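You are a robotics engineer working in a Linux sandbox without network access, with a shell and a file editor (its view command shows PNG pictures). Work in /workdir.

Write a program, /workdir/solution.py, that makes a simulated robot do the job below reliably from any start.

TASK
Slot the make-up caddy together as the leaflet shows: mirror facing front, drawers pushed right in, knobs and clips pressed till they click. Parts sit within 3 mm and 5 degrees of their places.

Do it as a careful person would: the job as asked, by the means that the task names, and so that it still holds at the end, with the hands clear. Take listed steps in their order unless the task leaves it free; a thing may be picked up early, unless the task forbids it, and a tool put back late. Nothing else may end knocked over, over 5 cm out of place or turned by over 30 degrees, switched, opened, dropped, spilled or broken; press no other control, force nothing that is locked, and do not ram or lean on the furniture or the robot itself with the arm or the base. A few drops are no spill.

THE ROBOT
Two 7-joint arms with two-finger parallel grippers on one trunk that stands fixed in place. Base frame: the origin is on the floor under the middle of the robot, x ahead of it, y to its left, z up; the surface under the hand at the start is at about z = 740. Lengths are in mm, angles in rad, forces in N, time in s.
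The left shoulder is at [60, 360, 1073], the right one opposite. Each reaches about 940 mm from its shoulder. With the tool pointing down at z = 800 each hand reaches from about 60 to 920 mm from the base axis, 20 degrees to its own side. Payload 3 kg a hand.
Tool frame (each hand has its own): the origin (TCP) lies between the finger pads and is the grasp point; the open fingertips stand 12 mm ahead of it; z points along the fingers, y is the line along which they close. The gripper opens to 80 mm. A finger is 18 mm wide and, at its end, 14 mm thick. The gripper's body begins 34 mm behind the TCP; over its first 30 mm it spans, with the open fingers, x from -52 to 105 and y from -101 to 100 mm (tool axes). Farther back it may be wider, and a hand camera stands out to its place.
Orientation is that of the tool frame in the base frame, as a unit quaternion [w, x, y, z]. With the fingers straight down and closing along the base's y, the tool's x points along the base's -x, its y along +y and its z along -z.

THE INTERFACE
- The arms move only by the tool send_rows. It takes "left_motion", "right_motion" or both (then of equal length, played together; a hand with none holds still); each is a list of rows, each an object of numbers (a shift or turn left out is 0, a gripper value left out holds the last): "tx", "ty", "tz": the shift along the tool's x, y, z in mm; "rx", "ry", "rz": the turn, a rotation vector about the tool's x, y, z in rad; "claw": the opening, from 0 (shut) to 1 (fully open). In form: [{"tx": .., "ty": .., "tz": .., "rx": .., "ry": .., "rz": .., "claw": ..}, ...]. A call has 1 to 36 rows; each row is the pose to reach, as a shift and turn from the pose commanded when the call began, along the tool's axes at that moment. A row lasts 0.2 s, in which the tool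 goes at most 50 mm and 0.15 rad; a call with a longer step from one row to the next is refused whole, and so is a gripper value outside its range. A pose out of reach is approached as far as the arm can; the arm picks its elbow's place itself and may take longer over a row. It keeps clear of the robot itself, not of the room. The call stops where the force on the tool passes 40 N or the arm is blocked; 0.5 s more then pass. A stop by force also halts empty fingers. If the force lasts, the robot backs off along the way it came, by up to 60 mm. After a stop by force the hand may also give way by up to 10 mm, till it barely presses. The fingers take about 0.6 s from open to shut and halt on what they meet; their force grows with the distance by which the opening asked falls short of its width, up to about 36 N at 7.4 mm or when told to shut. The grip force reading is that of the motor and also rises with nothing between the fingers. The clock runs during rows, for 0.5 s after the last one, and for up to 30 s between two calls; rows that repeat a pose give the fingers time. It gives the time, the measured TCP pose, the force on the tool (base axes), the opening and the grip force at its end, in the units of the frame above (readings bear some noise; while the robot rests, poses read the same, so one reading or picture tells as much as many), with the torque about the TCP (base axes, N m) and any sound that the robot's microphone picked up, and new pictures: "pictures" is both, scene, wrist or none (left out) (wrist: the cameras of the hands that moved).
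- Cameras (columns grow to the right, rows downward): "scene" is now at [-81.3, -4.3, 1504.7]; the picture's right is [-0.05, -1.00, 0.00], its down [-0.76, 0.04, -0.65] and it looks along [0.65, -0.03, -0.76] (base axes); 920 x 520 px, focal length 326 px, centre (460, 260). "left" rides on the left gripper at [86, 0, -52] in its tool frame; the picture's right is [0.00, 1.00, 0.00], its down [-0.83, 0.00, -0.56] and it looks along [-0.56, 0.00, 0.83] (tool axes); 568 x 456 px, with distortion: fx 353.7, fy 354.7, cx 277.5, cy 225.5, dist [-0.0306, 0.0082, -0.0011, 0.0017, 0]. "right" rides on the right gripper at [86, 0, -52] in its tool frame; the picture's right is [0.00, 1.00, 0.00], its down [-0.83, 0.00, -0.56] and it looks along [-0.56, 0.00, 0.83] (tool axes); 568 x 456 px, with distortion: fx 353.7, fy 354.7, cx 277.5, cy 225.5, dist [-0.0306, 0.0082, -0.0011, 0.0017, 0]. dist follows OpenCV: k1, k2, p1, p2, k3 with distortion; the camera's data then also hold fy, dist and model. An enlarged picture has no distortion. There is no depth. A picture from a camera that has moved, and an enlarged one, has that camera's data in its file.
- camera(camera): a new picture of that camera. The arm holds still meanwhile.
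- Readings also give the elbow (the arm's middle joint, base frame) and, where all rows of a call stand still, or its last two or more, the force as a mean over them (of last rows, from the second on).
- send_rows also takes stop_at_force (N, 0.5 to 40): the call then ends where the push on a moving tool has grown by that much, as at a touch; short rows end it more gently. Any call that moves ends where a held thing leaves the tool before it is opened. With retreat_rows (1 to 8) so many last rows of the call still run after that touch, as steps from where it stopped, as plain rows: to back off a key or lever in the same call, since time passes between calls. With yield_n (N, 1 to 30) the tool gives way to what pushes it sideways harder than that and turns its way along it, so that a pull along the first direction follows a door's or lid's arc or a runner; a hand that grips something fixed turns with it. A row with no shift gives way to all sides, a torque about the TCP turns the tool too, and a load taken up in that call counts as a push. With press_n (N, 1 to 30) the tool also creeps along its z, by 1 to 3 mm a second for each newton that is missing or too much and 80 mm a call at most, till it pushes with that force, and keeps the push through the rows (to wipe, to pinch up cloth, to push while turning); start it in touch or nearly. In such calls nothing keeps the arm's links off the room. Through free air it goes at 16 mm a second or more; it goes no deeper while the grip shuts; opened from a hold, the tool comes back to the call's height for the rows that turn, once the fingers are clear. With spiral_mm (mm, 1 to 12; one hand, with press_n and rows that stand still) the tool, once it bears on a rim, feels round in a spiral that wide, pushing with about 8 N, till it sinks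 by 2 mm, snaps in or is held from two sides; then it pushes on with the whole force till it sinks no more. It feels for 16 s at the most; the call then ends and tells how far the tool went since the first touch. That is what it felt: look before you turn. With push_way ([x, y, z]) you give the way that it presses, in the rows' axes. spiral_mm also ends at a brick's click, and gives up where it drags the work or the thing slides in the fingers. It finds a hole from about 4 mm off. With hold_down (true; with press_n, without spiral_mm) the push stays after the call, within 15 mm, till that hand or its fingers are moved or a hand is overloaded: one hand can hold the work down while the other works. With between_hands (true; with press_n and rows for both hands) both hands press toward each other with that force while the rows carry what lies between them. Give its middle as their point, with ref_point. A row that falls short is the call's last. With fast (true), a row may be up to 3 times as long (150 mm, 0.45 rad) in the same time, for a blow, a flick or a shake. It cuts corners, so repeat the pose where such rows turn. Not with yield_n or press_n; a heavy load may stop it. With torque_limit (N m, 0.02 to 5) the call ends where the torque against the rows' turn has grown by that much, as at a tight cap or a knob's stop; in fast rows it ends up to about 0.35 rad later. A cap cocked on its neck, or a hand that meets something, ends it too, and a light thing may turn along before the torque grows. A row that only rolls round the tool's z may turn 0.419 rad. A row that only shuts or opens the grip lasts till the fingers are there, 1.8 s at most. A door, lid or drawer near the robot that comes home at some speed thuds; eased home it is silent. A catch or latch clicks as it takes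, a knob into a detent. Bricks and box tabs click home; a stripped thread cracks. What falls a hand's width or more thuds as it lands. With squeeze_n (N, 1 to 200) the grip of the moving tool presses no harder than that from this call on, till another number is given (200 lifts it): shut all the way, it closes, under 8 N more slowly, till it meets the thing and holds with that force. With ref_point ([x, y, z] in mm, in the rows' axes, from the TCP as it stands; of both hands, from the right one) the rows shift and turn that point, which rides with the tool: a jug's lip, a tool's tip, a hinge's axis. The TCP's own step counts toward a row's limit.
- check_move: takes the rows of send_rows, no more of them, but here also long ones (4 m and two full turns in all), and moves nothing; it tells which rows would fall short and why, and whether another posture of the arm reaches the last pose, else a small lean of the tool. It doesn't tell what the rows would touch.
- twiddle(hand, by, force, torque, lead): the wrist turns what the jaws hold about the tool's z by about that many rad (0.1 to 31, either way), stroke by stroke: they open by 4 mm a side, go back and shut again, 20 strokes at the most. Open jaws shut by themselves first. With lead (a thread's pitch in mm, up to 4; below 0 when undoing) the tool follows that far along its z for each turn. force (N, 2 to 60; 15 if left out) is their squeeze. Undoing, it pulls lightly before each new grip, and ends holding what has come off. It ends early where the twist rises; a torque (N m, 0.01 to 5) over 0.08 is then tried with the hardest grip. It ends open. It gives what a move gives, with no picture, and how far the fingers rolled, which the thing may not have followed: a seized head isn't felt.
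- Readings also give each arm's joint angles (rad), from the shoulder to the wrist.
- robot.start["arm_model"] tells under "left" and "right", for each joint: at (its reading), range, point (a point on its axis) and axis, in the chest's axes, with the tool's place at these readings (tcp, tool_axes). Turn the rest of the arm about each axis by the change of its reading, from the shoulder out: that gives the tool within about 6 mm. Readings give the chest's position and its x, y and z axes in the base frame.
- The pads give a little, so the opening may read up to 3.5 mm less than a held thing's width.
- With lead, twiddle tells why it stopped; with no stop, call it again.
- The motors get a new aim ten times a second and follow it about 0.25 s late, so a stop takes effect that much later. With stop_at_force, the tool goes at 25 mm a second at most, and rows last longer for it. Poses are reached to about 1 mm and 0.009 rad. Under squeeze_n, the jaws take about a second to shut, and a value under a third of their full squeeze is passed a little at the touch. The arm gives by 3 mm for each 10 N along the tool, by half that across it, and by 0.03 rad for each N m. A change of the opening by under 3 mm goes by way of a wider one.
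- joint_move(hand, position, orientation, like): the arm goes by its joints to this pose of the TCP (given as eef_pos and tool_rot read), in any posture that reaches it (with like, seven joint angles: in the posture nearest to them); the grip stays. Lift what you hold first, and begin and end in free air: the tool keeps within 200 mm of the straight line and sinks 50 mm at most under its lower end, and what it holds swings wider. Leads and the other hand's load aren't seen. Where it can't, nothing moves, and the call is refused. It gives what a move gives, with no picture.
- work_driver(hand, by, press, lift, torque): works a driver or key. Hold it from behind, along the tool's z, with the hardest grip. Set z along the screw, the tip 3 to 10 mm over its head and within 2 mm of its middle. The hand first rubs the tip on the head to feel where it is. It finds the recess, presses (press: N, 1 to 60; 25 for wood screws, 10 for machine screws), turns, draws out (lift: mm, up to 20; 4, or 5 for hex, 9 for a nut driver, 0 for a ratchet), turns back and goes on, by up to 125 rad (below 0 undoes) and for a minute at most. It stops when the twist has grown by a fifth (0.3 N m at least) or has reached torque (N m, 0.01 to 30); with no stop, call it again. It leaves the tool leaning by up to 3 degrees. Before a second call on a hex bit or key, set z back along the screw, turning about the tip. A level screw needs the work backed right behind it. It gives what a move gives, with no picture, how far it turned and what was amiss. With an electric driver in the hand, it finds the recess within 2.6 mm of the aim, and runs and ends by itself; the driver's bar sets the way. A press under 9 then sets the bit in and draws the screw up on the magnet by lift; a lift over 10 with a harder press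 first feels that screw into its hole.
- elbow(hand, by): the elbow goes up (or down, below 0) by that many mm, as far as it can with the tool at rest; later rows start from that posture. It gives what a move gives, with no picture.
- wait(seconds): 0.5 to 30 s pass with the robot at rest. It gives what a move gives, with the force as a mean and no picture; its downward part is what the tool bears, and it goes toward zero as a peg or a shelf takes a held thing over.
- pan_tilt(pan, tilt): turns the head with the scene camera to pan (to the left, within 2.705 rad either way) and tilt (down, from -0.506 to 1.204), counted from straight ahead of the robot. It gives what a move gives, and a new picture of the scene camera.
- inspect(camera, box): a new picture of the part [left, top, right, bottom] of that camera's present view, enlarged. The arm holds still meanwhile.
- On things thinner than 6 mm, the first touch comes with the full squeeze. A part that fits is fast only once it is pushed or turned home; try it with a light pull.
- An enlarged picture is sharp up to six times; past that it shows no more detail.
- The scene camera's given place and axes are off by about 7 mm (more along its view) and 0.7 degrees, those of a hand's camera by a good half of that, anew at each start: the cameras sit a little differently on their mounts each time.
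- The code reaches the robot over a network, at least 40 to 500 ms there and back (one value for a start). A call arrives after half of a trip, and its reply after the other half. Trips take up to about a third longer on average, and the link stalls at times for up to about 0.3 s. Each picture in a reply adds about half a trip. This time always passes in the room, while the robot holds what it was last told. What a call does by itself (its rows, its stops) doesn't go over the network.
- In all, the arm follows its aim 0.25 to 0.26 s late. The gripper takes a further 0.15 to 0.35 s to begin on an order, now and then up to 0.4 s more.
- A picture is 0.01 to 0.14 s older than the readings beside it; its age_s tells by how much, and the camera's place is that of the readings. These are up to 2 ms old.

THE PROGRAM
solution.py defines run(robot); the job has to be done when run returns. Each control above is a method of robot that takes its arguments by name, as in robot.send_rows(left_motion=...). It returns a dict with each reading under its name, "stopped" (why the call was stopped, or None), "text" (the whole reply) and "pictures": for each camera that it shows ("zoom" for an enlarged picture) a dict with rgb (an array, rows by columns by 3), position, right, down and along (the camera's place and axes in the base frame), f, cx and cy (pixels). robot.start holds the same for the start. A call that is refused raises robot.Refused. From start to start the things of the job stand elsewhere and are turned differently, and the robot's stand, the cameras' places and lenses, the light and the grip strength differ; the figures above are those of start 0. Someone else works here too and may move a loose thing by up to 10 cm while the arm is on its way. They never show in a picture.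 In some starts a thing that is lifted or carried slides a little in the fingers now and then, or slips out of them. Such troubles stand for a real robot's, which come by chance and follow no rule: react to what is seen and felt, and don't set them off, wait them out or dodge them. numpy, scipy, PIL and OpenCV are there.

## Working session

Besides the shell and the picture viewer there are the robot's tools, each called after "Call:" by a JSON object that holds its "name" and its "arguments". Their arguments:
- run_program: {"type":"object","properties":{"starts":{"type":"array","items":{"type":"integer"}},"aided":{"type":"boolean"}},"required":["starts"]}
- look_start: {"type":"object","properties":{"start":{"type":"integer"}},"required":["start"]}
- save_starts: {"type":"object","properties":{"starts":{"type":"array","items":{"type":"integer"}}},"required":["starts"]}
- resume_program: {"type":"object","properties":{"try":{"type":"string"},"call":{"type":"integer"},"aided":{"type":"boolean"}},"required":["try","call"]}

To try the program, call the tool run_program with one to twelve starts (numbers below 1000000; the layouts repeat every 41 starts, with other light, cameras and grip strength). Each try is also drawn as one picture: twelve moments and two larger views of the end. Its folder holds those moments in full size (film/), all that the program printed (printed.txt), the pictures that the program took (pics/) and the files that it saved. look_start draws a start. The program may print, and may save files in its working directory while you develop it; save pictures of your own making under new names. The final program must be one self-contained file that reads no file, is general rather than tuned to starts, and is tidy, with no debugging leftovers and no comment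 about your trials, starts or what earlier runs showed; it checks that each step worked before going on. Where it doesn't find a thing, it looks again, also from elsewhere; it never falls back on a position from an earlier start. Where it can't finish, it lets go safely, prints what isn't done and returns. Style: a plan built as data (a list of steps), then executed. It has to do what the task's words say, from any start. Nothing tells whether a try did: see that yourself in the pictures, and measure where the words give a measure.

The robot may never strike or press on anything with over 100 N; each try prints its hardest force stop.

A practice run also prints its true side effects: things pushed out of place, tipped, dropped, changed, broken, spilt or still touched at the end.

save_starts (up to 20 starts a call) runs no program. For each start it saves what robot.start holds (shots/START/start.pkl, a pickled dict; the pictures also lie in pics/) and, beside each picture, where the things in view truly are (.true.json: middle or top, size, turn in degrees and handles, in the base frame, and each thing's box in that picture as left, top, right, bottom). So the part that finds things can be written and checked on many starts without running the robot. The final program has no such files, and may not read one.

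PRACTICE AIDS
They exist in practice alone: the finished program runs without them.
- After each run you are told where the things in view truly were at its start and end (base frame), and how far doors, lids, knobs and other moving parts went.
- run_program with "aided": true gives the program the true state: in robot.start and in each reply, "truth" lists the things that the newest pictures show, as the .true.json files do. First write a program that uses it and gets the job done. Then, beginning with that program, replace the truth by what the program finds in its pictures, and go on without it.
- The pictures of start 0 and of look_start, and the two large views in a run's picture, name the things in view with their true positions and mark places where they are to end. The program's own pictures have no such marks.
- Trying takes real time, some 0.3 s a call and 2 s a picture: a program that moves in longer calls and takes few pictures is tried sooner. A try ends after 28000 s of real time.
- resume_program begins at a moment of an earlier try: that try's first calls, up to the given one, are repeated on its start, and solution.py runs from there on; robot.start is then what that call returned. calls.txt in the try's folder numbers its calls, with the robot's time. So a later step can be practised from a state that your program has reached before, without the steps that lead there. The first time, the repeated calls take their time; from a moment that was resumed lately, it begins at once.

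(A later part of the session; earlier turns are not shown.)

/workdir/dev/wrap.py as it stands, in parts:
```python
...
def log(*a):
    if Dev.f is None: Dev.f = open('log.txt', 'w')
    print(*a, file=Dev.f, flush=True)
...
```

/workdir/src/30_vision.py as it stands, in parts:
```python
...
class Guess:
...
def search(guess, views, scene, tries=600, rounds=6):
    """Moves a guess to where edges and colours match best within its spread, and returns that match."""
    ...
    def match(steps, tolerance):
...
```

```bash
cd /workdir && cat dev/wrap.py dev/build.py dev/replay.py dev/show.sh && sed -n 1,80p dev/dry.py && ls runs | tail -5
```

```text
# ===== development wrapper =====
import os, pickle, time, traceback, copy, base64, zlib, sys
np.set_printoptions(precision=2, suppress=True, linewidth=170)
class Dev:
    n = 0; calls = 0; clock = 0.; truth = {}; f = None; quiet = 0; bench = None; t0 = time.time(); keep = True; gave_up = 0
def log(*a):
    if Dev.f is None: Dev.f = open('log.txt', 'w')
    print(*a, file=Dev.f, flush=True)
def say(*a): log(*a); print(*a)
def overlay(view, bodies, scene):
    im = np.clip(view.rgb[..., ::-1] * 1.2, 0, 255).astype(np.uint8); k = 1.5
    im = cv2.resize(im, None, fx=k, fy=k, interpolation=cv2.INTER_CUBIC)
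    P, D = view.edges_of(bodies, scene) if bodies else ([], [])
    if len(P):
        px, d, n = view.across(P, D); off, cl = view.nearest_edge(px, n, 1.5)
        ok = (cl > .3) & (abs(off) < 2.5 * np.hypot(.4, .15 * view.focal / d))
        for p, o in zip(px, ok): cv2.circle(im, tuple(np.int32(((p + .5) * k - .5) * 16)), 14, (0, 255, 0) if o else (0, 0, 255), -1, cv2.LINE_AA, 4)
    return np.ascontiguousarray(im[::-1, ::-1]) if view.pose[2, 1] > 0 else im
SHAPES = {id(v): k for k, v in list(globals().items()) if isinstance(v, Shape)}
SHAPES.update({id(r[1]): f'RACKS[{i}][1]' for i, r in enumerate(RACKS)})
def pack(b): return (b.name, SHAPES.get(id(b.shape)) or ((b.shape.solids[0].centres, b.shape.solids[0].radii) if isinstance(b.shape.solids[0], Balls) else None), b.pose)
def packview(v): return dict(png=cv2.imencode('.webp', v.rgb, [cv2.IMWRITE_WEBP_QUALITY, 97])[1], f=v.focal, c=v.centre, pose=v.pose, screens=[pack(b) for b in v.screens], cast=v.cast)
_init = View.__init__
def _vinit(self, picture, pose, screens=(), cast=(0, 0)): _init(self, picture, pose, screens, cast); self.cast = cast
View.__init__ = _vinit
_fit, _seek = fit, seek
def fit(guesses, views, scene):
    Dev.n += 1; tag = f'f{Dev.n:03d}'
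    pickle.dump(dict(views=[packview(v) for v in views], scene=[pack(b) for b in scene], guesses=[([pack(b) for b in g.bodies], g.spread, g.anchor) for g in guesses]), open(tag + '.pkl', 'wb'))
    t = time.time(); r = _fit(guesses, views, scene)
    log(f'  {tag} {time.time() - t:.1f}s', *[f'| {g.bodies[0].name} {g.step} sup {g.support:.2f} n {g.seen}' for g in guesses])
    ims = [overlay(v, sum((g.bodies for g in guesses), []), scene) for v in views]
    cv2.imwrite(tag + '.jpg', np.hstack([cv2.resize(i, (i.shape[1] * 684 // i.shape[0], 684)) for i in ims]), [1, 88])
    return r
_track = track
def track(bodies, spread, widening, views, scene, anchor=None):
    global fit
    Dev.n += 1; tag = f'f{Dev.n:03d}'; P0 = bodies[0].pose; M0 = bodies[0].middle
    pickle.dump(dict(views=[packview(v) for v in views], scene=[pack(b) for b in scene], guesses=[([pack(b) for b in bodies], spread, anchor)]), open(tag + '.pkl', 'wb'))
    t = time.time(); logged, fit = fit, _fit
    try: r = _track(bodies, spread, widening, views, scene, anchor)
    finally: fit = logged
    A = frame(*M0) if anchor is None else anchor
    log(f'  {tag} {time.time() - t:.1f}s track {bodies[0].name} {untwist(inv(A) @ bodies[0].pose @ inv(P0) @ A)} sup {r:.2f}')
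    ims = [overlay(v, bodies, scene) for v in views]
    cv2.imwrite(tag + '.jpg', np.hstack([cv2.resize(i, (i.shape[1] * 684 // i.shape[0], 684)) for i in ims]), [1, 88])
    return r
def seek(group, views, others, spot, radius, inside, hint=None):
    Dev.n += 1; tag = f'f{Dev.n:03d}'
    pickle.dump(dict(views=[packview(v) for v in views], scene=[pack(b) for b in others], find=(group[0].name, SHAPES[id(group[0].shape)]), riders=[(b.name, SHAPES[id(b.shape)], b.local) for b in group[1:]], spot=spot, radius=radius, hint=hint, racks=Dev.bench.racks), open(tag + '.pkl', 'wb'))
    t = time.time(); q, pose = _seek(group, views, others, spot, radius, inside, hint)
    log(f'  {tag} {time.time() - t:.1f}s seek {group[0].name} views {len(views)} r {radius:.0f} q {q:.2f}', None if pose is None else untwist(pose))
    b = [] if pose is None else [Body('x', group[0].shape, pose)]
    ims = [overlay(v, b, b + others) for v in views]
    cv2.imwrite(tag + '.jpg', np.hstack([cv2.resize(i, (i.shape[1] * 684 // i.shape[0], 684)) for i in ims]), [1, 88])
    return q, pose
_mc = mark_contrast
def mark_contrast(view, body, scene):
    r = _mc(view, body, scene)
    if r is not None: log(f'  mark {body.name} {r:.2f}', untwist(body.pose))
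    return r
_meeting = meeting
def meeting(bench, giver, grasps, later):
    t = time.time(); Dev.quiet += 1
    try: r = _meeting(bench, giver, grasps, later)
    finally: Dev.quiet -= 1
    log(f'  meeting {time.time() - t:.1f}s {len(grasps)} grasps', r and (untwist(r[0]), untwist(r[1].pose))); return r
def logged(name, quiet=False):
    f = globals()[name]
    def g(*a, **k):
        t = time.time(); log(f'  > {name}', *[getattr(x, 'name', None) or getattr(x, 'part', '') for x in a[1:] if not isinstance(x, np.ndarray)]); r = f(*a, **k); log(f'  < {name} {time.time() - t:.0f}s', getattr(r, 'name', r)); return r
    globals()[name] = g
for _n in ('hand_over', 'pick_up', 'set_aside', 'lay_down', 'shift_home', 'push_home', 'make_room'): logged(_n)
_regroup = regroup
def regroup(bench, label):
    log('  > regroup')
    try: _regroup(bench, label)
    except Exception as e: log('TROUBLE in regroup', e if isinstance(e, Trouble) else traceback.format_exc()); raise
    log('  < regroup')
class Tap:
    def __init__(s, robot): s._r = robot; s.start = robot.start; s.Refused = robot.Refused
    def __getattr__(s, name):
        def call(**kw):
            r = getattr(s._r, name)(**kw); Dev.calls += 1
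            tr = r.get('truth'); tr = tr.get('things') if isinstance(tr, dict) else tr
            if tr: Dev.truth = tr
            if 'clock' in r: Dev.clock = r['clock']
            h = kw.get('hand') or ('left' if 'left_motion' in kw else 'right' if 'right_motion' in kw else None)
            if h:
                rows = kw.get(h + '_motion') or [{}]; opt = {k: v for k, v in kw.items() if not k.endswith('_motion') and k not in ('hand', 'position', 'orientation', 'like')}
                last = np.array([rows[-1].get(k, 0) for k in ('tx', 'ty', 'tz')])
                extra = [l for l in r['text'].split('\n') if (':' not in l[:22] or 'ound' in l) and 'joints allow' not in l and l != r['stopped']] + [f'{k}={v}' for k, v in r.items() if not k.startswith(('left', 'right', 'chest', 'head')) and not k.startswith('stop') and k not in ('clock', 'text', 'pictures', 'truth')]
                log(f'#{Dev.calls} {Dev.clock:.1f} {h[0]} {name[:5]} n{len(rows)} {last.round(1)}', rows[-1].get('claw', ''), opt or '', '->', np.array(r[h + '_eef_pos']), 'F', np.array(r[h + '_wrist_force']), 'T', np.array(r[h + '_torque']), 'w', r[h + '_grip_width'], ('STOP ' + r['stopped'].replace('the force on the tool changed by as much as was asked', 'force').split('; the commanded')[0]) if r['stopped'] else '', ' '.join(extra)[:300])
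            return r
        return call
_line, _jump = Hand.line, Hand.jump
def watch(h, q, q0):
    b = Dev.bench; dev = abs(q - h.joints).max()
    wall = h.clearance(h.pose[None], h.joints[None], b.surroundings[1:2], 60)[0] if b.surroundings else 99
    if dev > Dev.dev or wall < 8: log(f'   posture {h.name[0]} dev {dev:.2f} wall {wall:.0f} from', q0, 'want', q, 'got', h.joints)
def line(h, *poses, **k):
    q0, p0 = h.joints, h.pose; r = _line(h, *poses, **k)
    q = h.arm.follow(np.array([[p0, *between(p0, h.pose, 25)]]), q0[None])[0][0, -1]; watch(h, q, q0); return r
def jump(h, pose, q):
    q0 = h.joints
    try: _jump(h, pose, q)
    finally: watch(h, q, q0)
Hand.line, Hand.jump, Dev.dev = line, jump, .2
_binit = Bench.__init__
def _bench(self, robot, jobs): _binit(self, robot, jobs); Dev.bench = self
Bench.__init__ = _bench
_ls = least_squares
def least_squares(*a, **k):
    r = _ls(*a, **k); log('  ls', r.x, 'rms', np.std(r.fun[:-18]) * .4); return r
def state_of(b):
    par = lambda p: None if p is None else p.name
    return dict(things=[(n, SHAPES[id(t.shape)], t.local, par(t.parent)) for n, t in b.things.items()], racks=b.racks, calls=Dev.calls,
                cams={c.name: (c.mount, c.cast, c.focal, c.centre, c.size) for c in (b.left.camera, b.right.camera, b.head)},
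                loads={h.name: h.load and h.load.name for h in (b.left, b.right)}, arms={h.name: h.arm.__dict__ for h in (b.left, b.right)})
def restore(b, st):
    hands = {'left': b.left, 'right': b.right}
    b.things = {n: Body(n, eval(s), l) for n, s, l, p in st['things']}
    for n, s, l, p in st['things']: b[n].parent = hands.get(p) or b.things.get(p)
    set_racks(b, st['racks'])
    b.head = Camera.__new__(Camera); b.head.name, b.head.robot = 'scene', b.robot
    for c in (b.left.camera, b.right.camera, b.head): c.mount, c.cast, c.focal, c.centre, c.size = st['cams'][c.name]
    for n, h in hands.items(): h.load = b.things.get(st['loads'][n])
    Dev.calls = st['calls']
_rate = best_grasp
def best_grasp(bench, hand, part, *a):
    t = time.time(); m, g = _rate(bench, hand, part, *a)
    if not Dev.quiet and sys._getframe(1).f_code.co_name != 'moves': log(f'  grasp {time.time() - t:.1f}s {m:.1f}', hand.name, part.name, g and f'{g.pose[:3, 3]} z {g.pose[:3, 2]} x {g.pose[:3, 0]} turn {g.turn} lean {g.lean}')
    return m, g
_mis = misplacement
def misplacement(bench, part, views):
    H = bench.jobs[part.name].home; r = _mis(bench, part, views); log('  PLACED', part.name, untwist(frame(*-H[:3, 3]) @ part.local @ inv(H) @ frame(*H[:3, 3])), np.array(r)); return r
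_sight = sight
def sight(bench, hand, job, views):
    r = _sight(bench, hand, job, views); log('  sight: mates off', untwist(inv(bench['base'].pose) @ r)[:3], 'in hand', untwist(hand.load.local @ hand.grasp.pose)); return r
DROPS = {}      # part name -> (offset of its middle from the racks frame or 'caddy', ...)
_set_in = set_in
def set_in(bench, hand, job):
    if job.part in DROPS:
        how = DROPS.pop(job.part); part = hand.load
        spot = (bench['base'].pose if how[0] == 'caddy' else bench.racks) @ frame(*how[1:4])
        tool = shifted(hand.pose, spot[:3, 3] - part.middle)
        bench.travel(hand, tool); say('DEV DROP', job.part, how)
        hand.spread(FULL_OPENING); hand.load = None; part.lose()
        raise Trouble('dev drop')
    return _set_in(bench, hand, job)
KEEP_GOING = True
_persist = persist
def persist(bench, label, action, *a):
    ok = _persist(bench, label, action, *a)
    if not ok and KEEP_GOING and label != 'find the parts':
        say('GAVE UP', label); Dev.gave_up += 1
        for b in bench.things.values():
            if b.local is None: b.local = frame(2000, 0, 0)
        withdraw(bench)
        return Dev.gave_up < 3 and 'wall' not in label and 'turn' not in label
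    return ok
RESUME = None; STOP = None; HOOK = None
_run = run
def run(robot):
    if RESUME:
        st = pickle.loads(zlib.decompress(base64.b64decode(RESUME))); start = dict(robot.start)
        start.update(arm_model=st['arm_model'], pictures={h: dict(position=[0, 0, 0], along=[0, 0, 1], down=[0, 1, 0], f=1, cx=0, cy=0, rgb=np.zeros((2, 2, 3))) for h in ('left', 'right')})
        if 'left_eef_pos' not in start: start.update({k: v for k, v in robot.wait(seconds=.5).items() if k != 'pictures'})
        tap = Tap(robot); tap.start = start
    else: tap = Tap(robot)
    def wrapped(k, label, action):
        def go(bench, *a):
            if RESUME and k == FIRST and not bench.things: restore(bench, st)
            if k and not os.path.exists(f'state{k:02d}.pkl'):
                pickle.dump(dict(state_of(bench), k=k, arm_model=tap.start['arm_model']), open(f'state{k:02d}.pkl', 'wb'))
            log(f'== step {k} {label} calls {Dev.calls} clock {Dev.clock:.0f} real {time.time() - Dev.t0:.0f}')
            try: return action(bench, *a)
            except Exception as e:
                log('TROUBLE', e if isinstance(e, Trouble) else traceback.format_exc())
                raise
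        return go
    PLAN[:] = [(s[0], wrapped(k, s[0], s[1]), *s[2:]) for k, s in enumerate(PLAN)][FIRST if RESUME else 0:STOP]
    if HOOK: PLAN.append(('hook', wrapped(STOP or 99, 'hook', HOOK)))
    try: _run(tap)
    except Exception: say(traceback.format_exc())
    log(f'end clock {Dev.clock:.0f} real {time.time() - Dev.t0:.0f} calls {Dev.calls} rss {__import__("resource").getrusage(0).ru_maxrss // 1024} cpu {time.process_time():.0f}')
    b = Dev.bench
    for t in b.scene: log(t.name, getattr(t.parent, 'name', None), untwist(t.local))
import glob,sys,argparse,zlib,base64,pickle
a=argparse.ArgumentParser(); a.add_argument('--final',action='store_true'); a.add_argument('--resume'); a.add_argument('--stop',type=int); a.add_argument('--hook'); a.add_argument('--first',type=int); a=a.parse_args()
s=''.join(open(f).read() for f in sorted(glob.glob('/workdir/src/[0-9]*.py')))
if not a.final:
    s+=open('/workdir/dev/wrap.py').read()
    if a.resume:
        r,k=a.resume.split(':'); raw=open(glob.glob(f'/workdir/runs/{r}*/state{int(k):02d}.pkl')[0],'rb').read()
        s+=f'RESUME = {base64.b64encode(zlib.compress(raw))!r}\n'; s+=f'FIRST = {a.first or int(k)}\n'; print('resume at call',pickle.loads(raw)['calls'])
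    if a.stop: s+=f'STOP = {a.stop}\n'
    if a.hook: s+=open(f'/workdir/dev/{a.hook}').read()+'\nHOOK = hook\n'
compile(s,'solution.py','exec'); open('/workdir/solution.py','w').write(s); print(s.count('\n'),'lines')
"""dry run from a saved state: python dev/replay.py RUN STEP [N]"""
import sys
RUN,K=sys.argv[1],int(sys.argv[2]); N=int(sys.argv[3]) if len(sys.argv)>3 and sys.argv[3][0]!='-' else 1
sys.argv=[a for a in sys.argv if a[0]=='-']; sys.argv.insert(0,'x')
exec(open('/workdir/dev/dry.py').read())
st=load(glob.glob(f'/workdir/runs/{RUN}*/state{K:02d}.pkl')[0]); n=int(glob.glob(f'/workdir/runs/{RUN}*')[0].split('start')[1])
begin(n%41%30)
B.things={nm:Body(nm,eval(s),l) for nm,s,l,p in st['things']}
for nm,s,l,p in st['things']: B[nm].parent=B.things.get(p)
set_racks(B,st['racks'])
_j=Hand.jump
def jump(h,pose,q):
    P=h.arm.forward(np.linspace(h.joints,q,20))[0][:,:3,3]
    builtins.print('      jump',h.name,h.pose[:3,3],h.joints,'->',pose[:3,3],pose[:3,2],q,'low',P[:,2].min().round()); _j(h,pose,q)
Hand.jump=jump
for label,action,*args in PLAN[K:K+N]:
    R.label=label; builtins.print(label); action(B,*args)
#!/bin/bash
# show.sh RUN FROM [TO]
sed -n "/== step $2 /,/== step ${3:-99} \|^end clock/p" /workdir/runs/$1*/log.txt | grep -v "send_ n1 .*w [2-8][0-9]\.\|joint n1.*w [0-9.]* *$" | sed "s/ T \[[^]]*\]//; s/{'stop_at_force': \([0-9.]*\)}/<\1>/; s/  */ /g; s/send_ //" | cut -c1-${W:-170}
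"""kinematic dry run with perfect perception: python dev/dry.py starts..."""
import sys,os
os.environ['OMP_NUM_THREADS']=os.environ['OPENBLAS_NUM_THREADS']='1'
exec(open('/workdir/dev/lib.py').read())
import traceback,builtins
V='-v' in sys.argv
class Fake:
    class Refused(Exception): pass
    def __init__(s,start):
        s.start=start; s.state={k:v for k,v in start.items() if k not in('pictures',)}; s.n=0; s.worst={}
    def put(s,h,pose,q):
        s.state[h+'_eef_pos']=pose[:3,3]; s.state[h+'_tool_rot']=np.roll(Rotation.from_matrix(pose[:3,:3]).as_quat(),1); s.state[h+'_joint angles']=q
    def reply(s): s.n+=1; return dict(s.state,stopped=None,text='click',heard='snap',clock=s.n)
    def joint_move(s,hand,position,orientation,like):
        s.put(hand,read_pose(position,orientation),like); return s.reply()
    def wait(s,seconds): return s.reply()
    def send_rows(s,**k):
        for h in('left','right'):
            rows=k.get(h+'_motion')
            if not rows: continue
            H=getattr(B,h); P=H.pose@twist([[r.get(a,0)*f for a,f in zip(('tx','ty','tz','rx','ry','rz'),[1]*3+[180/np.pi]*3)] for r in rows])
            (q,),(aw,)=H.arm.follow(np.array([[H.pose,*P]]),H.joints[None]); q,aw=q[1:],aw[1:]
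            if np.isinf(aw).any() or abs(np.diff(np.r_[H.joints[None],q],axis=0)).max()>1.2: note(f'{h} rows infeasible at {P[-1][:3,3]} jump {abs(np.diff(np.r_[H.joints[None],q],axis=0)).max(0)}')
            if 'tx' in rows[0]:
                c=H.clearance(P,q,H.other.bodies(),20).min()
                if c<10: note(f'{h} near other arm {c:.0f}')
                load,H.load=H.load,None
                for b in B.scene+B.surroundings:
                    if b is load or (s.label=='turn the base to the hands' and load): continue
                    c=H.clearance(P,q,[b],3).min()
                    if c<.5 and not(H.opening<1): note(f'{h} hand touches {b.name} {c:.1f}')
                H.load=load
            s.put(h,P[-1],q[-1])
            if 'claw' in rows[-1]:
                w=rows[-1]['claw']*80
                if w==0 and GR[0] and GR[0].width and sys._getframe(4).f_code.co_name=='close_on': w=GR[0].width-.5
                s.state[h+'_grip_width']=w
        return s.reply()
def note(m):
    if (R.label,m[:28]) not in NOTES: NOTES.add((R.label,m[:28])); builtins.print('   !',R.label,':',m)
GR=[None]; _bg=best_grasp
def best_grasp(bench,hand,part,*a):
    t=time.time(); m,g=_bg(bench,hand,part,*a); GR[0]=g
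    if V or (g and m<-6 and sys._getframe(1).f_code.co_name=='grip'): builtins.print(f'     {hand.name} {part.name} {m:.1f} {time.time()-t:.1f}s',g and f'{g.pose[:3,3]} z {g.pose[:3,2]} x {g.pose[:3,0]} turn {g.turn} lean {g.lean}')
    if (not g or m<-6.5) and W and (sys._getframe(1).f_code.co_name=='grip' or sys._getframe(3).f_code.co_name=='make_room' or sys._getframe(1).f_code.co_name=='reach_for'): why(bench,hand,part,*a)
    return m,g
W='-w' in sys.argv
def why(bench,hand,part,grasps,later,along=()):
    out=[]
    for g in grasps:
        poses=np.array([backed(g.seat(part)@g.pose,d) for d in(70,25,0)]+[p@g.pose for p in later]+[backed(later[-1]@g.pose,30)])
        q,aw=[np.concatenate(r,1)[0] for r in zip(*map(hand.arm.follow,[poses[None,:3],poses[None,3:]]))]; bad=[]
        for b in bench.obstacles(hand,[part]):
            c=hand.clearance(poses,q,[b],5,g.opening)
            if c.min()<2.5: bad.append((round(c.min(),1),b.name,int(c.argmin())))
        out.append((np.isinf(aw).any()*100-min([b[0] for b in bad]+[3]),f'        {g.pose[:3,3]} z {g.pose[:3,2]} x {g.pose[:3,0]} t{g.turn} l{g.lean} aw {aw.max():.1f}@{aw.argmax()} '+' '.join(f'{n}@{k}:{c:.1f}' for c,n,k in sorted(bad)[:4])))
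    builtins.print('      why',part.name); [builtins.print(o[1]) for o in sorted(out)[:6]]
_fw=Bench.free_way
def fw(self,hand,goal,posture):
    r=_fw(self,hand,goal,posture); obstacles=self.obstacles(hand)+hand.other.bodies()
    if r is None and '-n' in sys.argv:
        q=np.linspace(hand.joints,posture,20); P=hand.arm.forward(q)[0]
        builtins.print('      no way',hand.name,hand.pose[:3,3],'->',goal[:3,3],goal[:3,2],hand.joints,posture,[(b.name,hand.clearance(P,q,[b],30).round().tolist()) for b in obstacles if hand.clearance(P,q,[b],30).min()<24])
    return r
Bench.free_way=fw
def fake_locate(self,bodies,spot,radius=0,closely=True):
    for b in bodies:
        if b.shape is KNOB and b.pose[2,2]>-.9: z=b.pose[:3,2]; b.pose=frame(*b.pose[:2,3],740,rz=np.degrees(np.arctan2(z[1],z[0])))@frame(z=6.5,ry=88)
Bench.locate=fake_locate
Bench.examine=lambda self,b,pose: fake_locate(self,[b],0)
_sa=set_aside
def set_aside(bench,thing,site):
    a=thing.middle; t=time.time(); r=_sa(bench,thing,site); builtins.print('     aside',R.label,':',thing.name,a,'->',thing.middle,r,f'{time.time()-t:.0f}s'); return r
def fit(gs,views,scene):
    for g in gs: g.support=1.
    return 1.
refine=fit
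track=lambda *a: 1.
Hand.picture=lambda s,p: Body('view',None,s.pose@s.camera.mount)
if not V: print=lambda *a: None
024_start7
024_start8
024_start9
025_start9
026_start9
```

```bash
cd /workdir && grep -n "^def \|^class \|^[A-Z_]* = " src/30_vision.py && sed -n '/^class Guess/,/^def colour_match/p' src/30_vision.py | head -120; sed -n 80,140p dev/dry.py
```

```text
6:TINTS = {'white': (.04, .03), 'table': (.13, -.32), 'pink': (.40, .06), 'purple': (.16, .34),
8:DIRECTIONS = 8
9:MARK_CONTRAST = .25
10:VIEW_PLAY = (.25, .25, .25, .04, .04, .04)
13:class View:
111:def hidden_from(eye, points, bodies, asked=True):
120:class Guess:
138:def search(guess, views, scene, tries=600, rounds=6):
174:def refine(guesses, views, scene):
220:def fit(guesses, views, scene):
227:def track(bodies, spread, widening, views, scene, anchor=None):
242:def colour_match(view, bodies, poses):
253:def mark_contrast(view, body, scene):
265:def pixels_to(mask):
269:class Clue:
328:def seek(group, views, others, spot, radius, inside, hint=None):
class Guess:
    """Bodies that move as one with the first, and how far off (mm, degrees) they may be along an anchor's axes."""

    def __init__(self, bodies, spread, anchor=None):
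        self.bodies, self.spread = bodies, np.array(spread, float)
        self.anchor = frame(*bodies[0].middle) if anchor is None else anchor
        self.first = [body.pose for body in bodies]
        self.step, self.support, self.seen = np.zeros(6), 0., 0

    def motion(self, step):
        return self.anchor @ twist(step) @ inv(self.anchor)

    def settle_at(self, step):
        self.step = step
        for body, pose in zip(self.bodies, self.first):
            body.pose = self.motion(step) @ pose


def search(guess, views, scene, tries=600, rounds=6):
    """Moves a guess to where edges and colours match best within its spread, and returns that match."""
    clues = []
    for view in views:
        points, directions = (thinned(part, 220) for part in view.edges_of(guess.bodies, scene))
        if len(points) > 5:
            normals = view.across(points, directions)[2]
            kinds = np.round(np.arctan2(normals[:, 1], normals[:, 0]) / np.pi * DIRECTIONS).astype(int) % DIRECTIONS
            skin, materials = (thinned(part, 80) for part in view.skin_of(guess.bodies, scene))
            maps = [view.edge_map(colour) for colour in {body.shape.colour for body in guess.bodies}]
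            clues.append((view, points, kinds, np.bincount(kinds)[kinds] ** -.5, np.min(maps, 0), skin, materials))
    if not clues:
        return 0.

    def match(steps, tolerance):
        motions, total = guess.motion(steps) @ inv(guess.motion(guess.step)), 0
        for view, points, kinds, weights, edge_map, skin, materials in clues:
            pixels, depth = view.project(place(motions, points))
            off = view.look_up(edge_map, pixels, kinds) / np.maximum(tolerance * view.focal / depth, 1.2)
            total = total + np.where(view.holds(pixels), 1 / (1 + off ** 2), .3) @ weights / weights.sum()
            if len(skin):
                total += .4 * (view.look_up(view.material, view.project(place(motions, skin))[0]) == materials).mean(1)
        return total / len(clues) - .004 * ((steps / guess.spread) ** 2).sum(1)

    dice = np.random.default_rng(0)
    best, spread = guess.step[None], guess.spread
    tolerance = max(.35 * spread[:3].max(), .6)
    for _ in range(rounds):
        steps = np.vstack([best, best[dice.integers(len(best), size=tries)] + dice.normal(size=(tries, 6)) * spread])
        scores = match(steps, tolerance)
        best = steps[np.argsort(-scores)[:tries // 30]]
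        spread, tolerance = spread * .55, max(tolerance * .6, .4)
    guess.settle_at(best[0])
    return scores.max()


def refine(guesses, views, scene):
    """Fits the guesses to the edges in all views at once; each view may be a little off as well."""
    spreads = np.array([guess.spread for guess in guesses] + [VIEW_PLAY] * len(views))
    state = np.array([guess.step for guess in guesses] + [np.zeros(6)] * len(views))
    first = [view.pose for view in views]

    def pull(gradient, points, pose):
        turn = np.cross(points - pose[:3, 3], gradient) * np.radians(1)
        return np.c_[gradient @ pose[:3, :3], turn @ pose[:3, :3]]

    for reach in (4, 3, 2, 1.5):
        rows = []
        for (v, view), (g, guess) in itertools.product(enumerate(views), enumerate(guesses)):
            points, directions = view.edges_of(guess.bodies, scene)
            if not len(points):
                continue
            pixels, depth, normals = view.across(points, directions)
            offset, clear = view.nearest_edge(pixels, normals, reach)
            slant = ((pixels - view.centre) * normals).sum(1)
            gradient = np.c_[normals * view.focal, -slant] @ view.pose[:3, :3].T / depth[:, None]
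            jacobian = np.zeros((len(points), *state.shape))
            jacobian[:, g] = pull(gradient, points, guess.anchor @ frame(*guess.step[:3]))
            jacobian[:, len(guesses) + v] = -pull(gradient, points, view.pose)
            noise = np.hypot(.4, .15 * view.focal / depth)
            rows.append((jacobian.reshape(len(points), -1) / noise[:, None], offset / noise, clear,
                         np.full(len(points), g)))
        if not rows:
            break
        jacobian, offset, clear, owner = (np.concatenate(part) for part in zip(*rows))
        change, prior = np.zeros(state.size), spreads.ravel() ** -2.
        for slack in (reach, reach / 2, 1, 1):
            weight = .5 * clear / (1 + ((offset - jacobian @ change) / max(slack, 1)) ** 2)
            change = np.linalg.solve((jacobian.T * weight) @ jacobian + np.diag(prior),
                                     jacobian.T @ (weight * offset) - prior * state.ravel())
        state += change.reshape(state.shape)
        agrees = (clear > .3) & (abs(offset - jacobian @ change) < 2)
        for g, guess in enumerate(guesses):
            guess.settle_at(state[g])
            guess.seen = int((owner == g).sum())
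            guess.support = agrees[owner == g].sum() / max(guess.seen, 8)
        for view, pose, step in zip(views, first, state[len(guesses):]):
            view.pose = pose @ twist(step)
    for view, pose in zip(views, first):
        view.pose = pose


def fit(guesses, views, scene):
    for guess in guesses:
        search(guess, views, scene)
    refine(guesses, views, scene)
    return min(guess.support for guess in guesses)


def track(bodies, spread, widening, views, scene, anchor=None):
    """Fits bodies right where they should be, or farther off if they clearly suit the pictures better there."""
    fits = []
    for factor, bonus in ((None, .12), (1, .08), (widening, 0)):
        guess = Guess(bodies, spread * (1 if factor is None else np.array(factor)), anchor)
        (refine if factor is None else fit)([guess], views, scene)
        fits.append((guess.support + bonus, guess, guess.step))
        guess.settle_at(np.zeros(6))
        if guess.support > .78:
            break
    _, guess, step = max(fits, key=lambda result: result[0])
    guess.settle_at(step)
    return guess.support
if not V: print=lambda *a: None
def fake_survey(bench,n):
    dice=np.random.default_rng(n)
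    t=json.load(open(f'/workdir/shots/{n%30}/pics/000_scene.true.json')); t=t['things'] if isinstance(t,dict) else t
    get=lambda name:[x for x in t if x['name']==name]
    for h in(bench.left,bench.right): h.line(raised(h.pose,max(1070-h.pose[2,3],1))); bench.park(h)
    for name,shape,_,parts in RACKS:
        bench.things[name]=Body(name,shape); bench.things.update({p:Body(p,f,pose,bench[name]) for p,f,pose in parts})
    set_racks(bench,frame(*get('long back board')[0]['centre'][:2],740))
    bench.things.update({name:Body(name,shape) for name,shape in {**LARGE_THINGS,**SMALL_THINGS}.items()})
    at=lambda x,z,d=0: frame(*x['centre'][:2],z,rz=x['yaw']+d)
    bench['base'].pose=at(get('caddy base')[0],752,0)
    if n>=30: bench['base'].pose=bench['base'].pose@frame(rz=180)
    for nm,x in zip(('lower drawer','upper drawer'),get('small drawer')): bench[nm].pose=at(x,740)
    bench['cup'].pose=at(get('brush cup')[0],740); bench['shelf'].pose=at(get('drawer shelf')[0],756); bench['window board'].pose=at(get('window board')[0],756)
    bench['upper knob'].pose=bench.racks@frame(-45.5,-25,22); bench['lower knob'].pose=bench.racks@frame(-45.5,25,22)
    todo=[('left clip',frame()),('right clip',frame())]+[[],[('lower knob',frame(z=6.5,ry=88))],[('lower knob',frame(z=16,rx=180))]][n%3]
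    for nm,rest in todo:
        bench[nm].local=None
        while 1:
            p=bench.racks@frame(dice.uniform(-200,-75),dice.uniform(-160,150),rz=dice.uniform(0,360))@rest
            if room_for(bench[nm].shape.skin,p[None],bench.scene,20)[0]>GAP: break
        bench[nm].pose=p
GAP=12
for st in PLAN:
    if st[1] is mount: st[2].force=.01
_mis=misplacement; FIRST=set()
def misplacement(bench,part,views):
    if (part.name,R) not in FIRST and '-p' in sys.argv and [st for st in PLAN if st[0]==part.name][0][2].pushes and 'drawer' not in part.name: FIRST.add((part.name,R)); part.local=raised(bench.jobs[part.name].home,3)
    return _mis(bench,part,views)
def begin(n):
    global R,B,NOTES
    R=Fake(load(f'/workdir/shots/{n%30}/start.pkl')); R.label='survey'; NOTES=set(); B=Bench(R,JOBS); fake_survey(B,n)
for n in [int(a) for a in sys.argv[1:] if a[0]!='-']:
    t0=time.time(); begin(n)
    builtins.print('== start',n)
    for label,action,*args in PLAN[1:]:
        R.label=label
        if V: builtins.print('  ',label,f'{time.time()-t0:.0f}s')
        try: action(B,*args)
        except Trouble as e:
            builtins.print('   TROUBLE',label,':',e)
            for h in(B.left,B.right): h.load=None; h.busy=False; R.put(h.name,B.parking(h),h.arm.solve(B.parking(h))[0][0]); h.read(R.state); h.aimed=h.pose
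            if action is mount: B[args[0].part].parent=B['base']; B[args[0].part].local=args[0].home
    builtins.print('   site',untwist(B['base'].pose)[[0,1,5]],'calls',R.n,f'{time.time()-t0:.0f}s',flush=True)
```

```bash
cd /workdir && grep -H "left the tool" runs/02[0-4]*/log.txt runs/01[5-9]*/log.txt | sed 's/ T \[[^]]*\]//; s/  */ /g' | cut -c1-200; for d in runs/024*; do echo $d $(grep -c . $d/printed.txt) $(grep -i "slipped" $d/printed.txt | head -5); done
```

```text
runs/022_start10/log.txt:#192 395.6 l joint n1 [0 0 0] -> [ 612.1 200.7 1040.8] F [0. 0. 1.1] w 0.0 STOP stopped (left hand): the held thing left the tool stopped (left hand)=the held thing left the t
runs/022_start3/log.txt:#140 294.2 l send_ n22 [-49. -0.2 85.3] {'stop_at_force': 6} -> [598.5 -54.9 840.2] F [ 0.7 -0.6 -0.2] w 0.3 STOP stopped in row 22 (left hand): the held thing left the tool st
runs/022_start4/log.txt:#332 627.4 r send_ n11 [ 9.9 -0. -192.5] -> [ 691.3 -368.8 925.6] F [-0.1 0.4 2. ] w 0.2 STOP stopped in row 8 (right hand): the held thing left the tool stopped in row 8 (righ
runs/022_start5/log.txt:#261 522.1 l joint n1 [0 0 0] -> [ 631.7 -22.3 1022.5] F [-0.4 -1. 0.1] w 0.1 STOP stopped (left hand): the held thing left the tool heard=thud stopped (left hand)=the held thi
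runs/022_start5/log.txt:#374 753.3 r joint n1 [0 0 0] -> [ 587.1 -211. 989.5] F [-0.9 3.1 1.5] w 0.2 STOP stopped (right hand): the held thing left the tool heard=thud stopped (right hand)=the held th
runs/022_start6/log.txt:#775 1549.7 r send_ n9 [ -8. 0. -26.8] {'stop_at_force': 12} -> [408.9 279.8 755.7] F [ 0. 0.2 -0.6] w 25.0 STOP stopped in row 2 (right hand): the held thing left the tool sto
runs/024_start10/log.txt:#564 1142.6 l send_ n8 [ 0.5 0.2 -30.3] {'stop_at_force': 8} -> [455. 91.3 959.5] F [0. 0.8 0.8] w 79.7 STOP stopped in row 3 (right hand): the held thing left the tool 
runs/024_start10/log.txt:#939 1842.7 l send_ n12 [ 120.4 2.4 -174.4] -> [ 386.2 277.4 1080.6] F [-0.5 -0.6 -0.1] w 0.1 STOP stopped in row 12 (left hand): the held thing left the tool heard=thud
runs/024_start10/log.txt:#965 1896.9 l send_ n12 [ 121.9 0. -173.1] -> [ 388.3 277.8 1019.9] F [-0.1 0.9 0.3] w 0.0 STOP stopped in row 10 (left hand): the held thing left the tool 
runs/024_start10/log.txt:#990 1943.7 l send_ n12 [ 121.2 0.4 -173.6] -> [390.1 276.8 970.5] F [-0.9 0.8 0.1] w 0.0 STOP stopped in row 7 (left hand): the held thing left the tool 
runs/024_start13/log.txt:#565 1169.5 l send_ n8 [ 0.2 -0.1 -30. ] {'stop_at_force': 8} -> [ 339.6 390.1 1139.9] F [-0.4 0.4 -0.2] w 79.9 STOP stopped in row 1 (right hand): the held thing left the too
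runs/024_start3/log.txt:#149 353.4 l send_ n7 [ -0.2 -1. -29.8] {'stop_at_force': 8} -> [ 339.6 390.2 1139.4] F [-0.2 0. 0.3] w 80.0 STOP stopped in row 1 (right hand): the held thing left the tool 
runs/024_start3/log.txt:#239 586.0 l send_ n7 [ 0.2 0.2 -29.9] {'stop_at_force': 8} -> [ 340.1 390.1 1139.1] F [0.2 0.7 0. ] w 80.1 STOP stopped in row 1 (right hand): the held thing left the tool 
runs/024_start4/log.txt:#150 339.6 l joint n1 [0 0 0] -> [ 437.5 -75.7 1035.3] F [-1. -0.1 -0.4] w 0.1 STOP stopped (left hand): the held thing left the tool heard=thud, thud
runs/024_start4/log.txt:#544 1088.8 r joint n1 [0 0 0] -> [ 532.5 -366.3 872.1] F [-0.6 1. -0.1] w 0.0 STOP stopped (right hand): the held thing left the tool 
runs/024_start5/log.txt:#303 635.1 l send_ n12 [ -0.4 0.2 -205.5] -> [ 700.8 200.9 1017.6] F [-0.9 1. 0.9] w 0.0 STOP stopped in row 12 (left hand): the held thing left the tool heard=thud
runs/024_start5/log.txt:#536 1131.5 l send_ n8 [ -0. 0.3 -30.1] {'stop_at_force': 8} -> [456.3 93.6 957. ] F [-0.6 -0.4 0.4] w 79.8 STOP stopped in row 1 (right hand): the held thing left the tool 
runs/017_start3/log.txt:#195 398.1 r send_ n10 [ -0.6 -11.3 -179.4] -> [ 787.2 -188.3 958.3] F [-0.1 0.5 1.7] w 0.0 STOP stopped in row 7 (right hand): the held thing left the tool; the commanded pose
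runs/024_start10 25 lower drawer: the lower drawer slipped out of the fingers. cup: the cup slipped out of the fingers. cup: the cup slipped out of the fingers. cup: the cup slipped out of the fingers.
runs/024_start11 22
runs/024_start12 21
runs/024_start13 44 lower drawer: the lower drawer slipped out of the fingers.
runs/024_start3 29 clear the site: the right clip slipped out of the fingers. clear round the caddy: the lower knob slipped out of the fingers.
runs/024_start4 23 left post wall: the left post wall slipped out of the fingers. upper drawer: the upper drawer slipped out of the fingers.
runs/024_start5 53 left pocket front: the left pocket front slipped out of the fingers. lower drawer: the lower drawer slipped out of the fingers.
runs/024_start7 37
runs/024_start8 21
runs/024_start9 54
```

```bash
cd /workdir && W=190 dev/show.sh 024_start10 22 23 | head -90
```

```text
== step 22 cup calls 930 clock 1822 real 2606
 > make_room cup
 grasp 0.1s -1.8 left cup [ -7. 0. 100.5] z [ 0.57 0. -0.82] x [ 0.82 -0. 0.57] turn 180 lean 0
 < make_room 0s left
 grasp 0.1s -1.8 left cup [ -7. 0. 100.5] z [ 0.57 0. -0.82] x [ 0.82 -0. 0.57] turn 180 lean 0
 f207 0.1s | cup [ 0.81 -0.21 -0.19 0. 0. -0.38] sup 0.89 n 128
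#935 1832.8 l n5 [-0.7 0.2 47.7] -> [395.1 269.2 857.9] F [-0.5 -0.5 0.7] w 50.0 
#936 1834.8 l n7 [ 0. 0. 22.] <6> -> [386.8 276.6 840.5] F [ 0.1 -0.4 -0.3] w 50.0 
#938 1838.9 l n9 [ 15.9 0.3 -23.1] <12> -> [386.2 277.3 868.5] F [-0.6 0.2 0.4] w 37.5 
#939 1842.7 l n12 [ 120.4 2.4 -174.4] -> [ 386.2 277.4 1080.6] F [-0.5 -0.6 -0.1] w 0.1 STOP stopped in row 12 (left hand): the held thing left the tool heard=thud
TROUBLE the cup slipped out of the fingers
 > regroup
#940 1844.7 l n7 [ 0. 0. -30.] <8> -> [ 399. 266.4 1105.2] F [0.2 0.6 0.1] w 0.1 
#941 1846.9 r n8 [ 0. -0. -30.1] <8> -> [ 340.2 -390. 1170. ] F [-0.1 0.1 1. ] w 80.1 
#945 1853.7 r n5 [ 0. -0.2 71.1] -> [403.3 -86.4 964.2] F [-0.4 0.5 -0.1] w 80.1 
 f208 0.2s track base [-1.44 -0.2 0.36 0.08 -0. 0.06] sup 0.83
#947 1857.7 r n14 [ 0.7 0.9 -251.1] -> [ 403.5 -86.8 1214.4] F [-0.3 0.2 0.6] w 80.1 
#949 1861.4 r n5 [ 0. 0. 75.] -> [ 340. -390. 1139.9] F [0.7 0. 0.3] w 80.1 
 f209 1.0s seek cup views 1 r 200 q 0.81 [386.45 284.33 739.49 0.69 -0.25 -41.1 ]
 f210 3.2s seek cup views 3 r 49 q 0.75 [384.02 282.44 739.97 -0.01 -0.07 139.44]
 mark cup 1.28 [384.02 282.44 739.97 -0.01 -0.07 139.44]
 mark cup 1.33 [384.02 282.44 739.97 -0.01 -0.07 139.44]
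 mark cup 1.32 [384.02 282.44 739.97 -0.01 -0.07 139.44]
 < regroup
== step 22 cup calls 957 clock 1878 real 2660
 > make_room cup
 grasp 0.1s -1.8 left cup [ -7. 0. 100.5] z [ 0.57 0. -0.82] x [ 0.82 -0. 0.57] turn 0 lean 0
 < make_room 0s left
 grasp 0.1s -1.8 left cup [ -7. 0. 100.5] z [ 0.57 0. -0.82] x [ 0.82 -0. 0.57] turn 0 lean 0
 f211 0.1s | cup [ 0.44 -0.02 -0.19 -0. -0. -0.07] sup 0.89 n 128
#961 1888.2 l n5 [-0.4 0.2 48. ] -> [399.7 270.2 858.6] F [-0.3 0.3 0.6] w 49.8 
#962 1890.2 l n7 [ 0. 0. 22.] <6> -> [390.3 277.3 840.7] F [0.4 0. 0.5] w 49.8 
#964 1894.4 l n9 [ 16.1 0. -22.9] <12> -> [389.2 278. 868.2] F [-0.4 -0.2 -0.6] w 37.4 
#965 1896.9 l n12 [ 121.9 0. -173.1] -> [ 388.3 277.8 1019.9] F [-0.1 0.9 0.3] w 0.0 STOP stopped in row 10 (left hand): the held thing left the tool 
TROUBLE the cup slipped out of the fingers
 > regroup
#966 1898.9 l n7 [ -0. -0. -30.] <8> -> [ 401.9 266.6 1043.4] F [-0.3 -0.5 0.2] w 0.0 
#967 1901.1 r n8 [ 0.2 0. -30. ] <8> -> [ 339.5 -390. 1169.9] F [ 0.3 -0.1 -0.1] w 80.1 
#971 1908.4 r n5 [ 0. -0.2 70.7] -> [402.7 -85.9 963.7] F [-0.8 0.7 0.4] w 80.1 
 f212 0.2s track base [ 0.26 0.24 -0.27 0.07 -0.01 0.01] sup 0.81
#973 1910.6 r n5 [ -0.2 0.7 -70.7] -> [ 402.4 -86.8 1035.2] F [0.3 0.3 0.3] w 80.1 
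 f213 1.1s seek cup views 1 r 200 q 0.82 [387.8 283.11 739.47 -0.33 -0.87 138.96]
 f214 3.1s seek cup views 3 r 49 q 0.64 [385.16 281.3 740. 0.03 -0.09 -40.24]
 mark cup 1.46 [385.16 281.3 740. 0.03 -0.09 -40.24]
 mark cup 1.64 [385.16 281.3 740. 0.03 -0.09 -40.24]
 mark cup 1.36 [385.16 281.3 740. 0.03 -0.09 -40.24]
 < regroup
== step 22 cup calls 982 clock 1924 real 2706
 > make_room cup
 grasp 0.1s -1.8 left cup [ -7. 0. 100.5] z [ 0.57 0. -0.82] x [ 0.82 -0. 0.57] turn 180 lean 0
 < make_room 0s left
 grasp 0.1s -1.8 left cup [ -7. 0. 100.5] z [ 0.57 0. -0.82] x [ 0.82 -0. 0.57] turn 180 lean 0
 f215 0.1s | cup [ 0.64 0.03 -0.29 0. -0.01 -0.46] sup 0.91 n 128
#986 1935.3 l n5 [-0.5 0.3 48. ] -> [400.1 268. 858.4] F [-1. 0.8 -0.1] w 50.2 
#987 1937.3 l n7 [ 0. -0. 22.] <6> -> [390.9 276.8 841. ] F [0.1 0.6 0.8] w 50.2 
#989 1941.6 l n8 [ 16. 0. -23.] <12> -> [391.1 276.9 868. ] F [ 0.1 0.7 -0.4] w 37.1 
#990 1943.7 l n12 [ 121.2 0.4 -173.6] -> [390.1 276.8 970.5] F [-0.9 0.8 0.1] w 0.0 STOP stopped in row 7 (left hand): the held thing left the tool 
TROUBLE the cup slipped out of the fingers
 > regroup
#991 1945.6 l n7 [ -0. -0. -30.] <8> -> [403.4 266.2 995.2] F [-0.8 -1. 0.6] w 0.0 
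#992 1947.6 r n7 [ 0.1 -0.3 -29.9] <8> -> [ 340. -390.2 1170.2] F [-0.2 -0.3 0.1] w 80.1 
#996 1954.8 r n5 [ 0. -0.2 71. ] -> [402.7 -87.1 964.4] F [1. 0.1 0.1] w 80.1 
 f216 0.2s track base [-0.08 -0.02 0.1 -0. -0.01 0.1 ] sup 0.83
#998 1956.9 r n5 [ 0.5 -0.5 -71. ] -> [ 402.3 -87.6 1035.4] F [-0.3 0.1 0.2] w 80.1 
 f217 0.9s seek cup views 1 r 200 q 0.91 [481.3 157.38 763.97 -92.18 51.02 92.18]
 f218 3.1s seek cup views 3 r 49 q 0.71 [427.93 241.84 763.98 44.98 81.61 -45.08]
 mark cup 0.74 [427.93 241.84 763.98 44.98 81.61 -45.08]
 < regroup
== step 22 cup calls 1007 clock 1976 real 2751
 > make_room cup
 grasp 0.1s -inf left cup None
 > set_aside cup
 grasp 0.1s -1.8 left cup [ -7. 0. 100.5] z [ 0.57 0. -0.82] x [ 0.82 -0. 0.57] turn 0 lean 0
 grasp 0.1s -3.2 left cup [-27.55 0. 54.8 ] z [ 0.71 0. -0.71] x [-0.71 0. -0.71] turn 0 lean 0
 f219 0.1s | cup [ 0.4 -1.49 -0.04 -0.02 -0.01 -0.2 ] sup 0.86 n 112
#1011 1986.2 l n5 [-1.1 -0.5 47. ] -> [464.9 181.2 806.9] F [ 0.1 -0.2 0.9] w 50.0 
#1012 1988.2 l n7 [ 0. -0. 22.] <6> -> [457.5 194. 792.4] F [ 0. -0.2 0.2] w 50.0 
#1014 1992.3 l n9 [ 19.8 -0. -19.8] <12> -> [457.4 194.1 820. ] F [ 0.8 0.3 -0.5] w 37.4 
#1015 1994.1 l n6 [ 57. -0.2 -56.8] -> [456.8 194.7 900.4] F [-0.8 0.7 -1.1] w 37.4 
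#1017 2001.3 l n3 [17.7 0. 17.7] -> [429.5 291.4 809.7] F [-0.2 -1.1 0. ] w 37.4 
#1018 2003.8 l n9 [10.6 0. 10.6] <4> -> [430.3 291.5 796.4] F [ 0.5 -0.4 0.8] w 37.4 STOP stopped in row 9 (left hand): force 
#1020 2006.8 l n6 [ 0. 0. -25.] -> [430.3 273.3 814. ] F [0.2 0.2 0.1] w 50.1 
#1021 2008.1 l n4 [ -0. 0. -45.] -> [430.2 242.2 846.1] F [ 0.3 -0.1 0.1] w 50.1 
#1022 2009.7 l n3 [-16.7 0.3 -16.4] -> [429.8 241.6 868.9] F [ 0. 0.3 -0.7] w 50.1 
#1024 2014.7 l n10 [ 46.9 0.3 169.3] -> [490.2 427. 949.2] F [-0.1 0.6 0.2] w 50.1 
 f220 2.9s seek cup views 3 r 49 q 0.59 [429.91 319.23 739.99 -0.02 -0.04 -90.3 ]
 mark cup 1.54 [429.91 319.23 739.99 -0.02 -0.04 -90.3 ]
 mark cup 1.33 [429.91 319.23 739.99 -0.02 -0.04 -90.3 ]
 mark cup 1.38 [429.91 319.23 739.99 -0.02 -0.04 -90.3 ]
 < set_aside 48s True
```

```bash
cd /workdir && python - <<'E'
import glob,re,collections
import numpy as np
D=collections.defaultdict(list)
for f in sorted(glob.glob('runs/02[24]_*/log.txt')):
    step=None; seen=False
    for l in open(f):
        m=re.match(r'== step \d+ (.*) calls',l)
        if m: step=m[1]; seen=False
        m=re.search(r'in hand \[(.*)\]',l)
        if m and not seen:
            seen=True; D[step.replace('right ','').replace('left ','').replace('lower ','').replace('upper ','')].append((f.split('/')[1][1:].replace('_start','/'),np.array(m[1].split(),float)))
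for k,v in D.items():
    a=np.array([x[1] for x in v]); print(k,len(v),'median',np.median(a,0).round(1),'big:',' '.join(f'{n}:{x[0]:.0f},{x[2]:.0f},{x[4]:.0f}' for n,x in v if abs(x[[0,2,4]]).max()>2.2))
E
W=170 dev/show.sh 024_start10 22 23 | sed -n '91,112p'
```

```text
post wall 42 median [ 0.3  0.1 -0.   0.1  0.  -0. ] big: 
side wall 40 median [-0.   0.2 -0.  -0.   0.  -0. ] big: 
back board 20 median [-0.2  0.2  0.4 -0.   0.1  0. ] big: 24/4:0,4,2
pocket front 39 median [ 0.2  0.1  0.   0.1 -0.   0. ] big: 24/4:1,1,-2
divider 39 median [ 0.   0.1  0.2 -0.   0.1  0.1] big: 24/13:-0,7,2 24/3:1,2,0 24/5:3,5,1
shelf 19 median [0.2 0.1 0.3 0.2 0.  0. ] big: 22/6:0,4,5
window board 19 median [ 0.1  0.2 -0.1  0.  -0.   0.2] big: 24/10:1,4,-0 24/13:2,3,0
drawer 37 median [ 0.2 -0.  -0.4  0.2 -0.2  0.1] big: 
knob 43 median [-0.4  0.  -0.3 -0.1  0.5  0. ] big: 22/1:-0,1,2 22/1:3,-1,-0 22/3:6,-5,7 22/3:7,-3,10 22/3:9,-7,10 22/3:9,-7,-1 22/5:-0,0,2 22/5:-1,0,4 22/5:-12,-1,-3 22/5:-12,-3,-10 22/7:-3,-2,1 22/7:-4,-5,3 22/7:-5,-4,3 22/9:-5,-7,2 22/9:-5,-7,1 22/9:-5,-7,1
mirror 11 median [-0.   0.3 -0.9 -0.5  0.1  0.5] big: 
clip 26 median [ 0.6  0.1 -0.5  0.  -0.3 -0. ] big: 22/1:1,-1,7 22/11:-1,-1,2 22/6:2,-2,-3 22/6:1,-1,-3 22/6:2,-2,-4 22/6:1,-1,-5 24/7:2,-1,-3
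cup 16 median [ 0.6  0.1 -0.3  0.2  0.5 -0.1] big: 24/3:2,-1,-2 24/4:3,7,1 24/5:2,-0,-4
 grasp 0.1s -1.8 left cup [ -7. 0. 100.5] z [ 0.57 0. -0.82] x [ 0.82 -0. 0.57] turn 180 lean 0
 < make_room 48s left
 grasp 0.1s -1.8 left cup [ -7. 0. 100.5] z [ 0.57 0. -0.82] x [ 0.82 -0. 0.57] turn 180 lean 0
 f221 0.2s | cup [ 0.83 -0.07 -0.21 -0. -0. 0.16] sup 0.91 n 128
#1034 2033.5 l n6 [-0.2 0.9 48.1] -> [429.9 300.3 858.5] F [-0.2 0. 1.5] w 50.1 
#1035 2035.4 l n7 [ 0. 0. 22.] <6> -> [430.3 312.3 840.7] F [ 0. -1. -0.2] w 50.1 
#1037 2039.3 l n8 [ 16. 0. -22.9] <12> -> [430.4 312.6 868. ] F [-0.6 0.8 0.3] w 37.1 
#1038 2042.5 l n12 [ 121.6 -0.2 -173.3] -> [ 430.3 312.8 1080.2] F [ 0.1 0.4 -0.4] w 37.1 
#1040 2045.8 l n4 [-26.7 0.1 38.2] -> [ 393.9 -29.8 1033.4] F [ 0.3 -0.4 -0.4] w 37.1 
 f222 0.6s track base [ 0.28 0.17 -0.4 -0.07 0.1 -0.02] sup 0.78
 f223 0.5s track cup [-0.21 -0.14 0.05 -0.28 0.53 -0.15] sup 0.61
 sight: mates off [-0. 0. 0.] in hand [-0.59 -0.2 0.9 -0.3 0.73 -0.2 ]
#1044 2055.8 l n20 [-46.9 -0.4 71.1] <6> -> [396.7 -28. 948.4] F [-0.1 0.4 0. ] w 37.1 
 f224 2.8s track base [ 0.42 0.14 -0.05 -0.04 0.08 -0. ] sup 0.78
 f225 0.0s track cup [-0.16 -0.25 -0.18 0.31 -0.47 0.08] sup 0.79
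 sight: mates off [ 0. -0. 0.] in hand [-0.55 -0.47 0.96 0.11 0.39 -0.08]
#1047 2060.2 l n2 [ 0.4 0.3 -0.3] -> [396.5 -28.1 948.2] F [ 0.2 -0.7 -0.8] w 37.1 
#1048 2068.0 l n36 [-37.4 -0.1 57.9] <5> -> [397.9 -28.6 879.9] F [-0.4 0.3 -0.4] w 37.1 
#1049 2071.6 l n15 [-15. -0. 23.2] <5> -> [399. -28.1 852.7] F [-0.5 0.2 1.3] w 37.1 
#1051 2074.6 l n6 [ -0. 0. -25.] -> [384.4 -28.3 872.3] F [-0.8 -0.1 -0.6] w 50.1 
#1052 2075.9 l n4 [ 0. 0. -45.] -> [359.4 -29. 909.9] F [0.1 0.7 0.8] w 50.1 
 f226 0.2s track base [ 0.07 0.19 0.37 0.04 0.07 -0.08] sup 0.79
```

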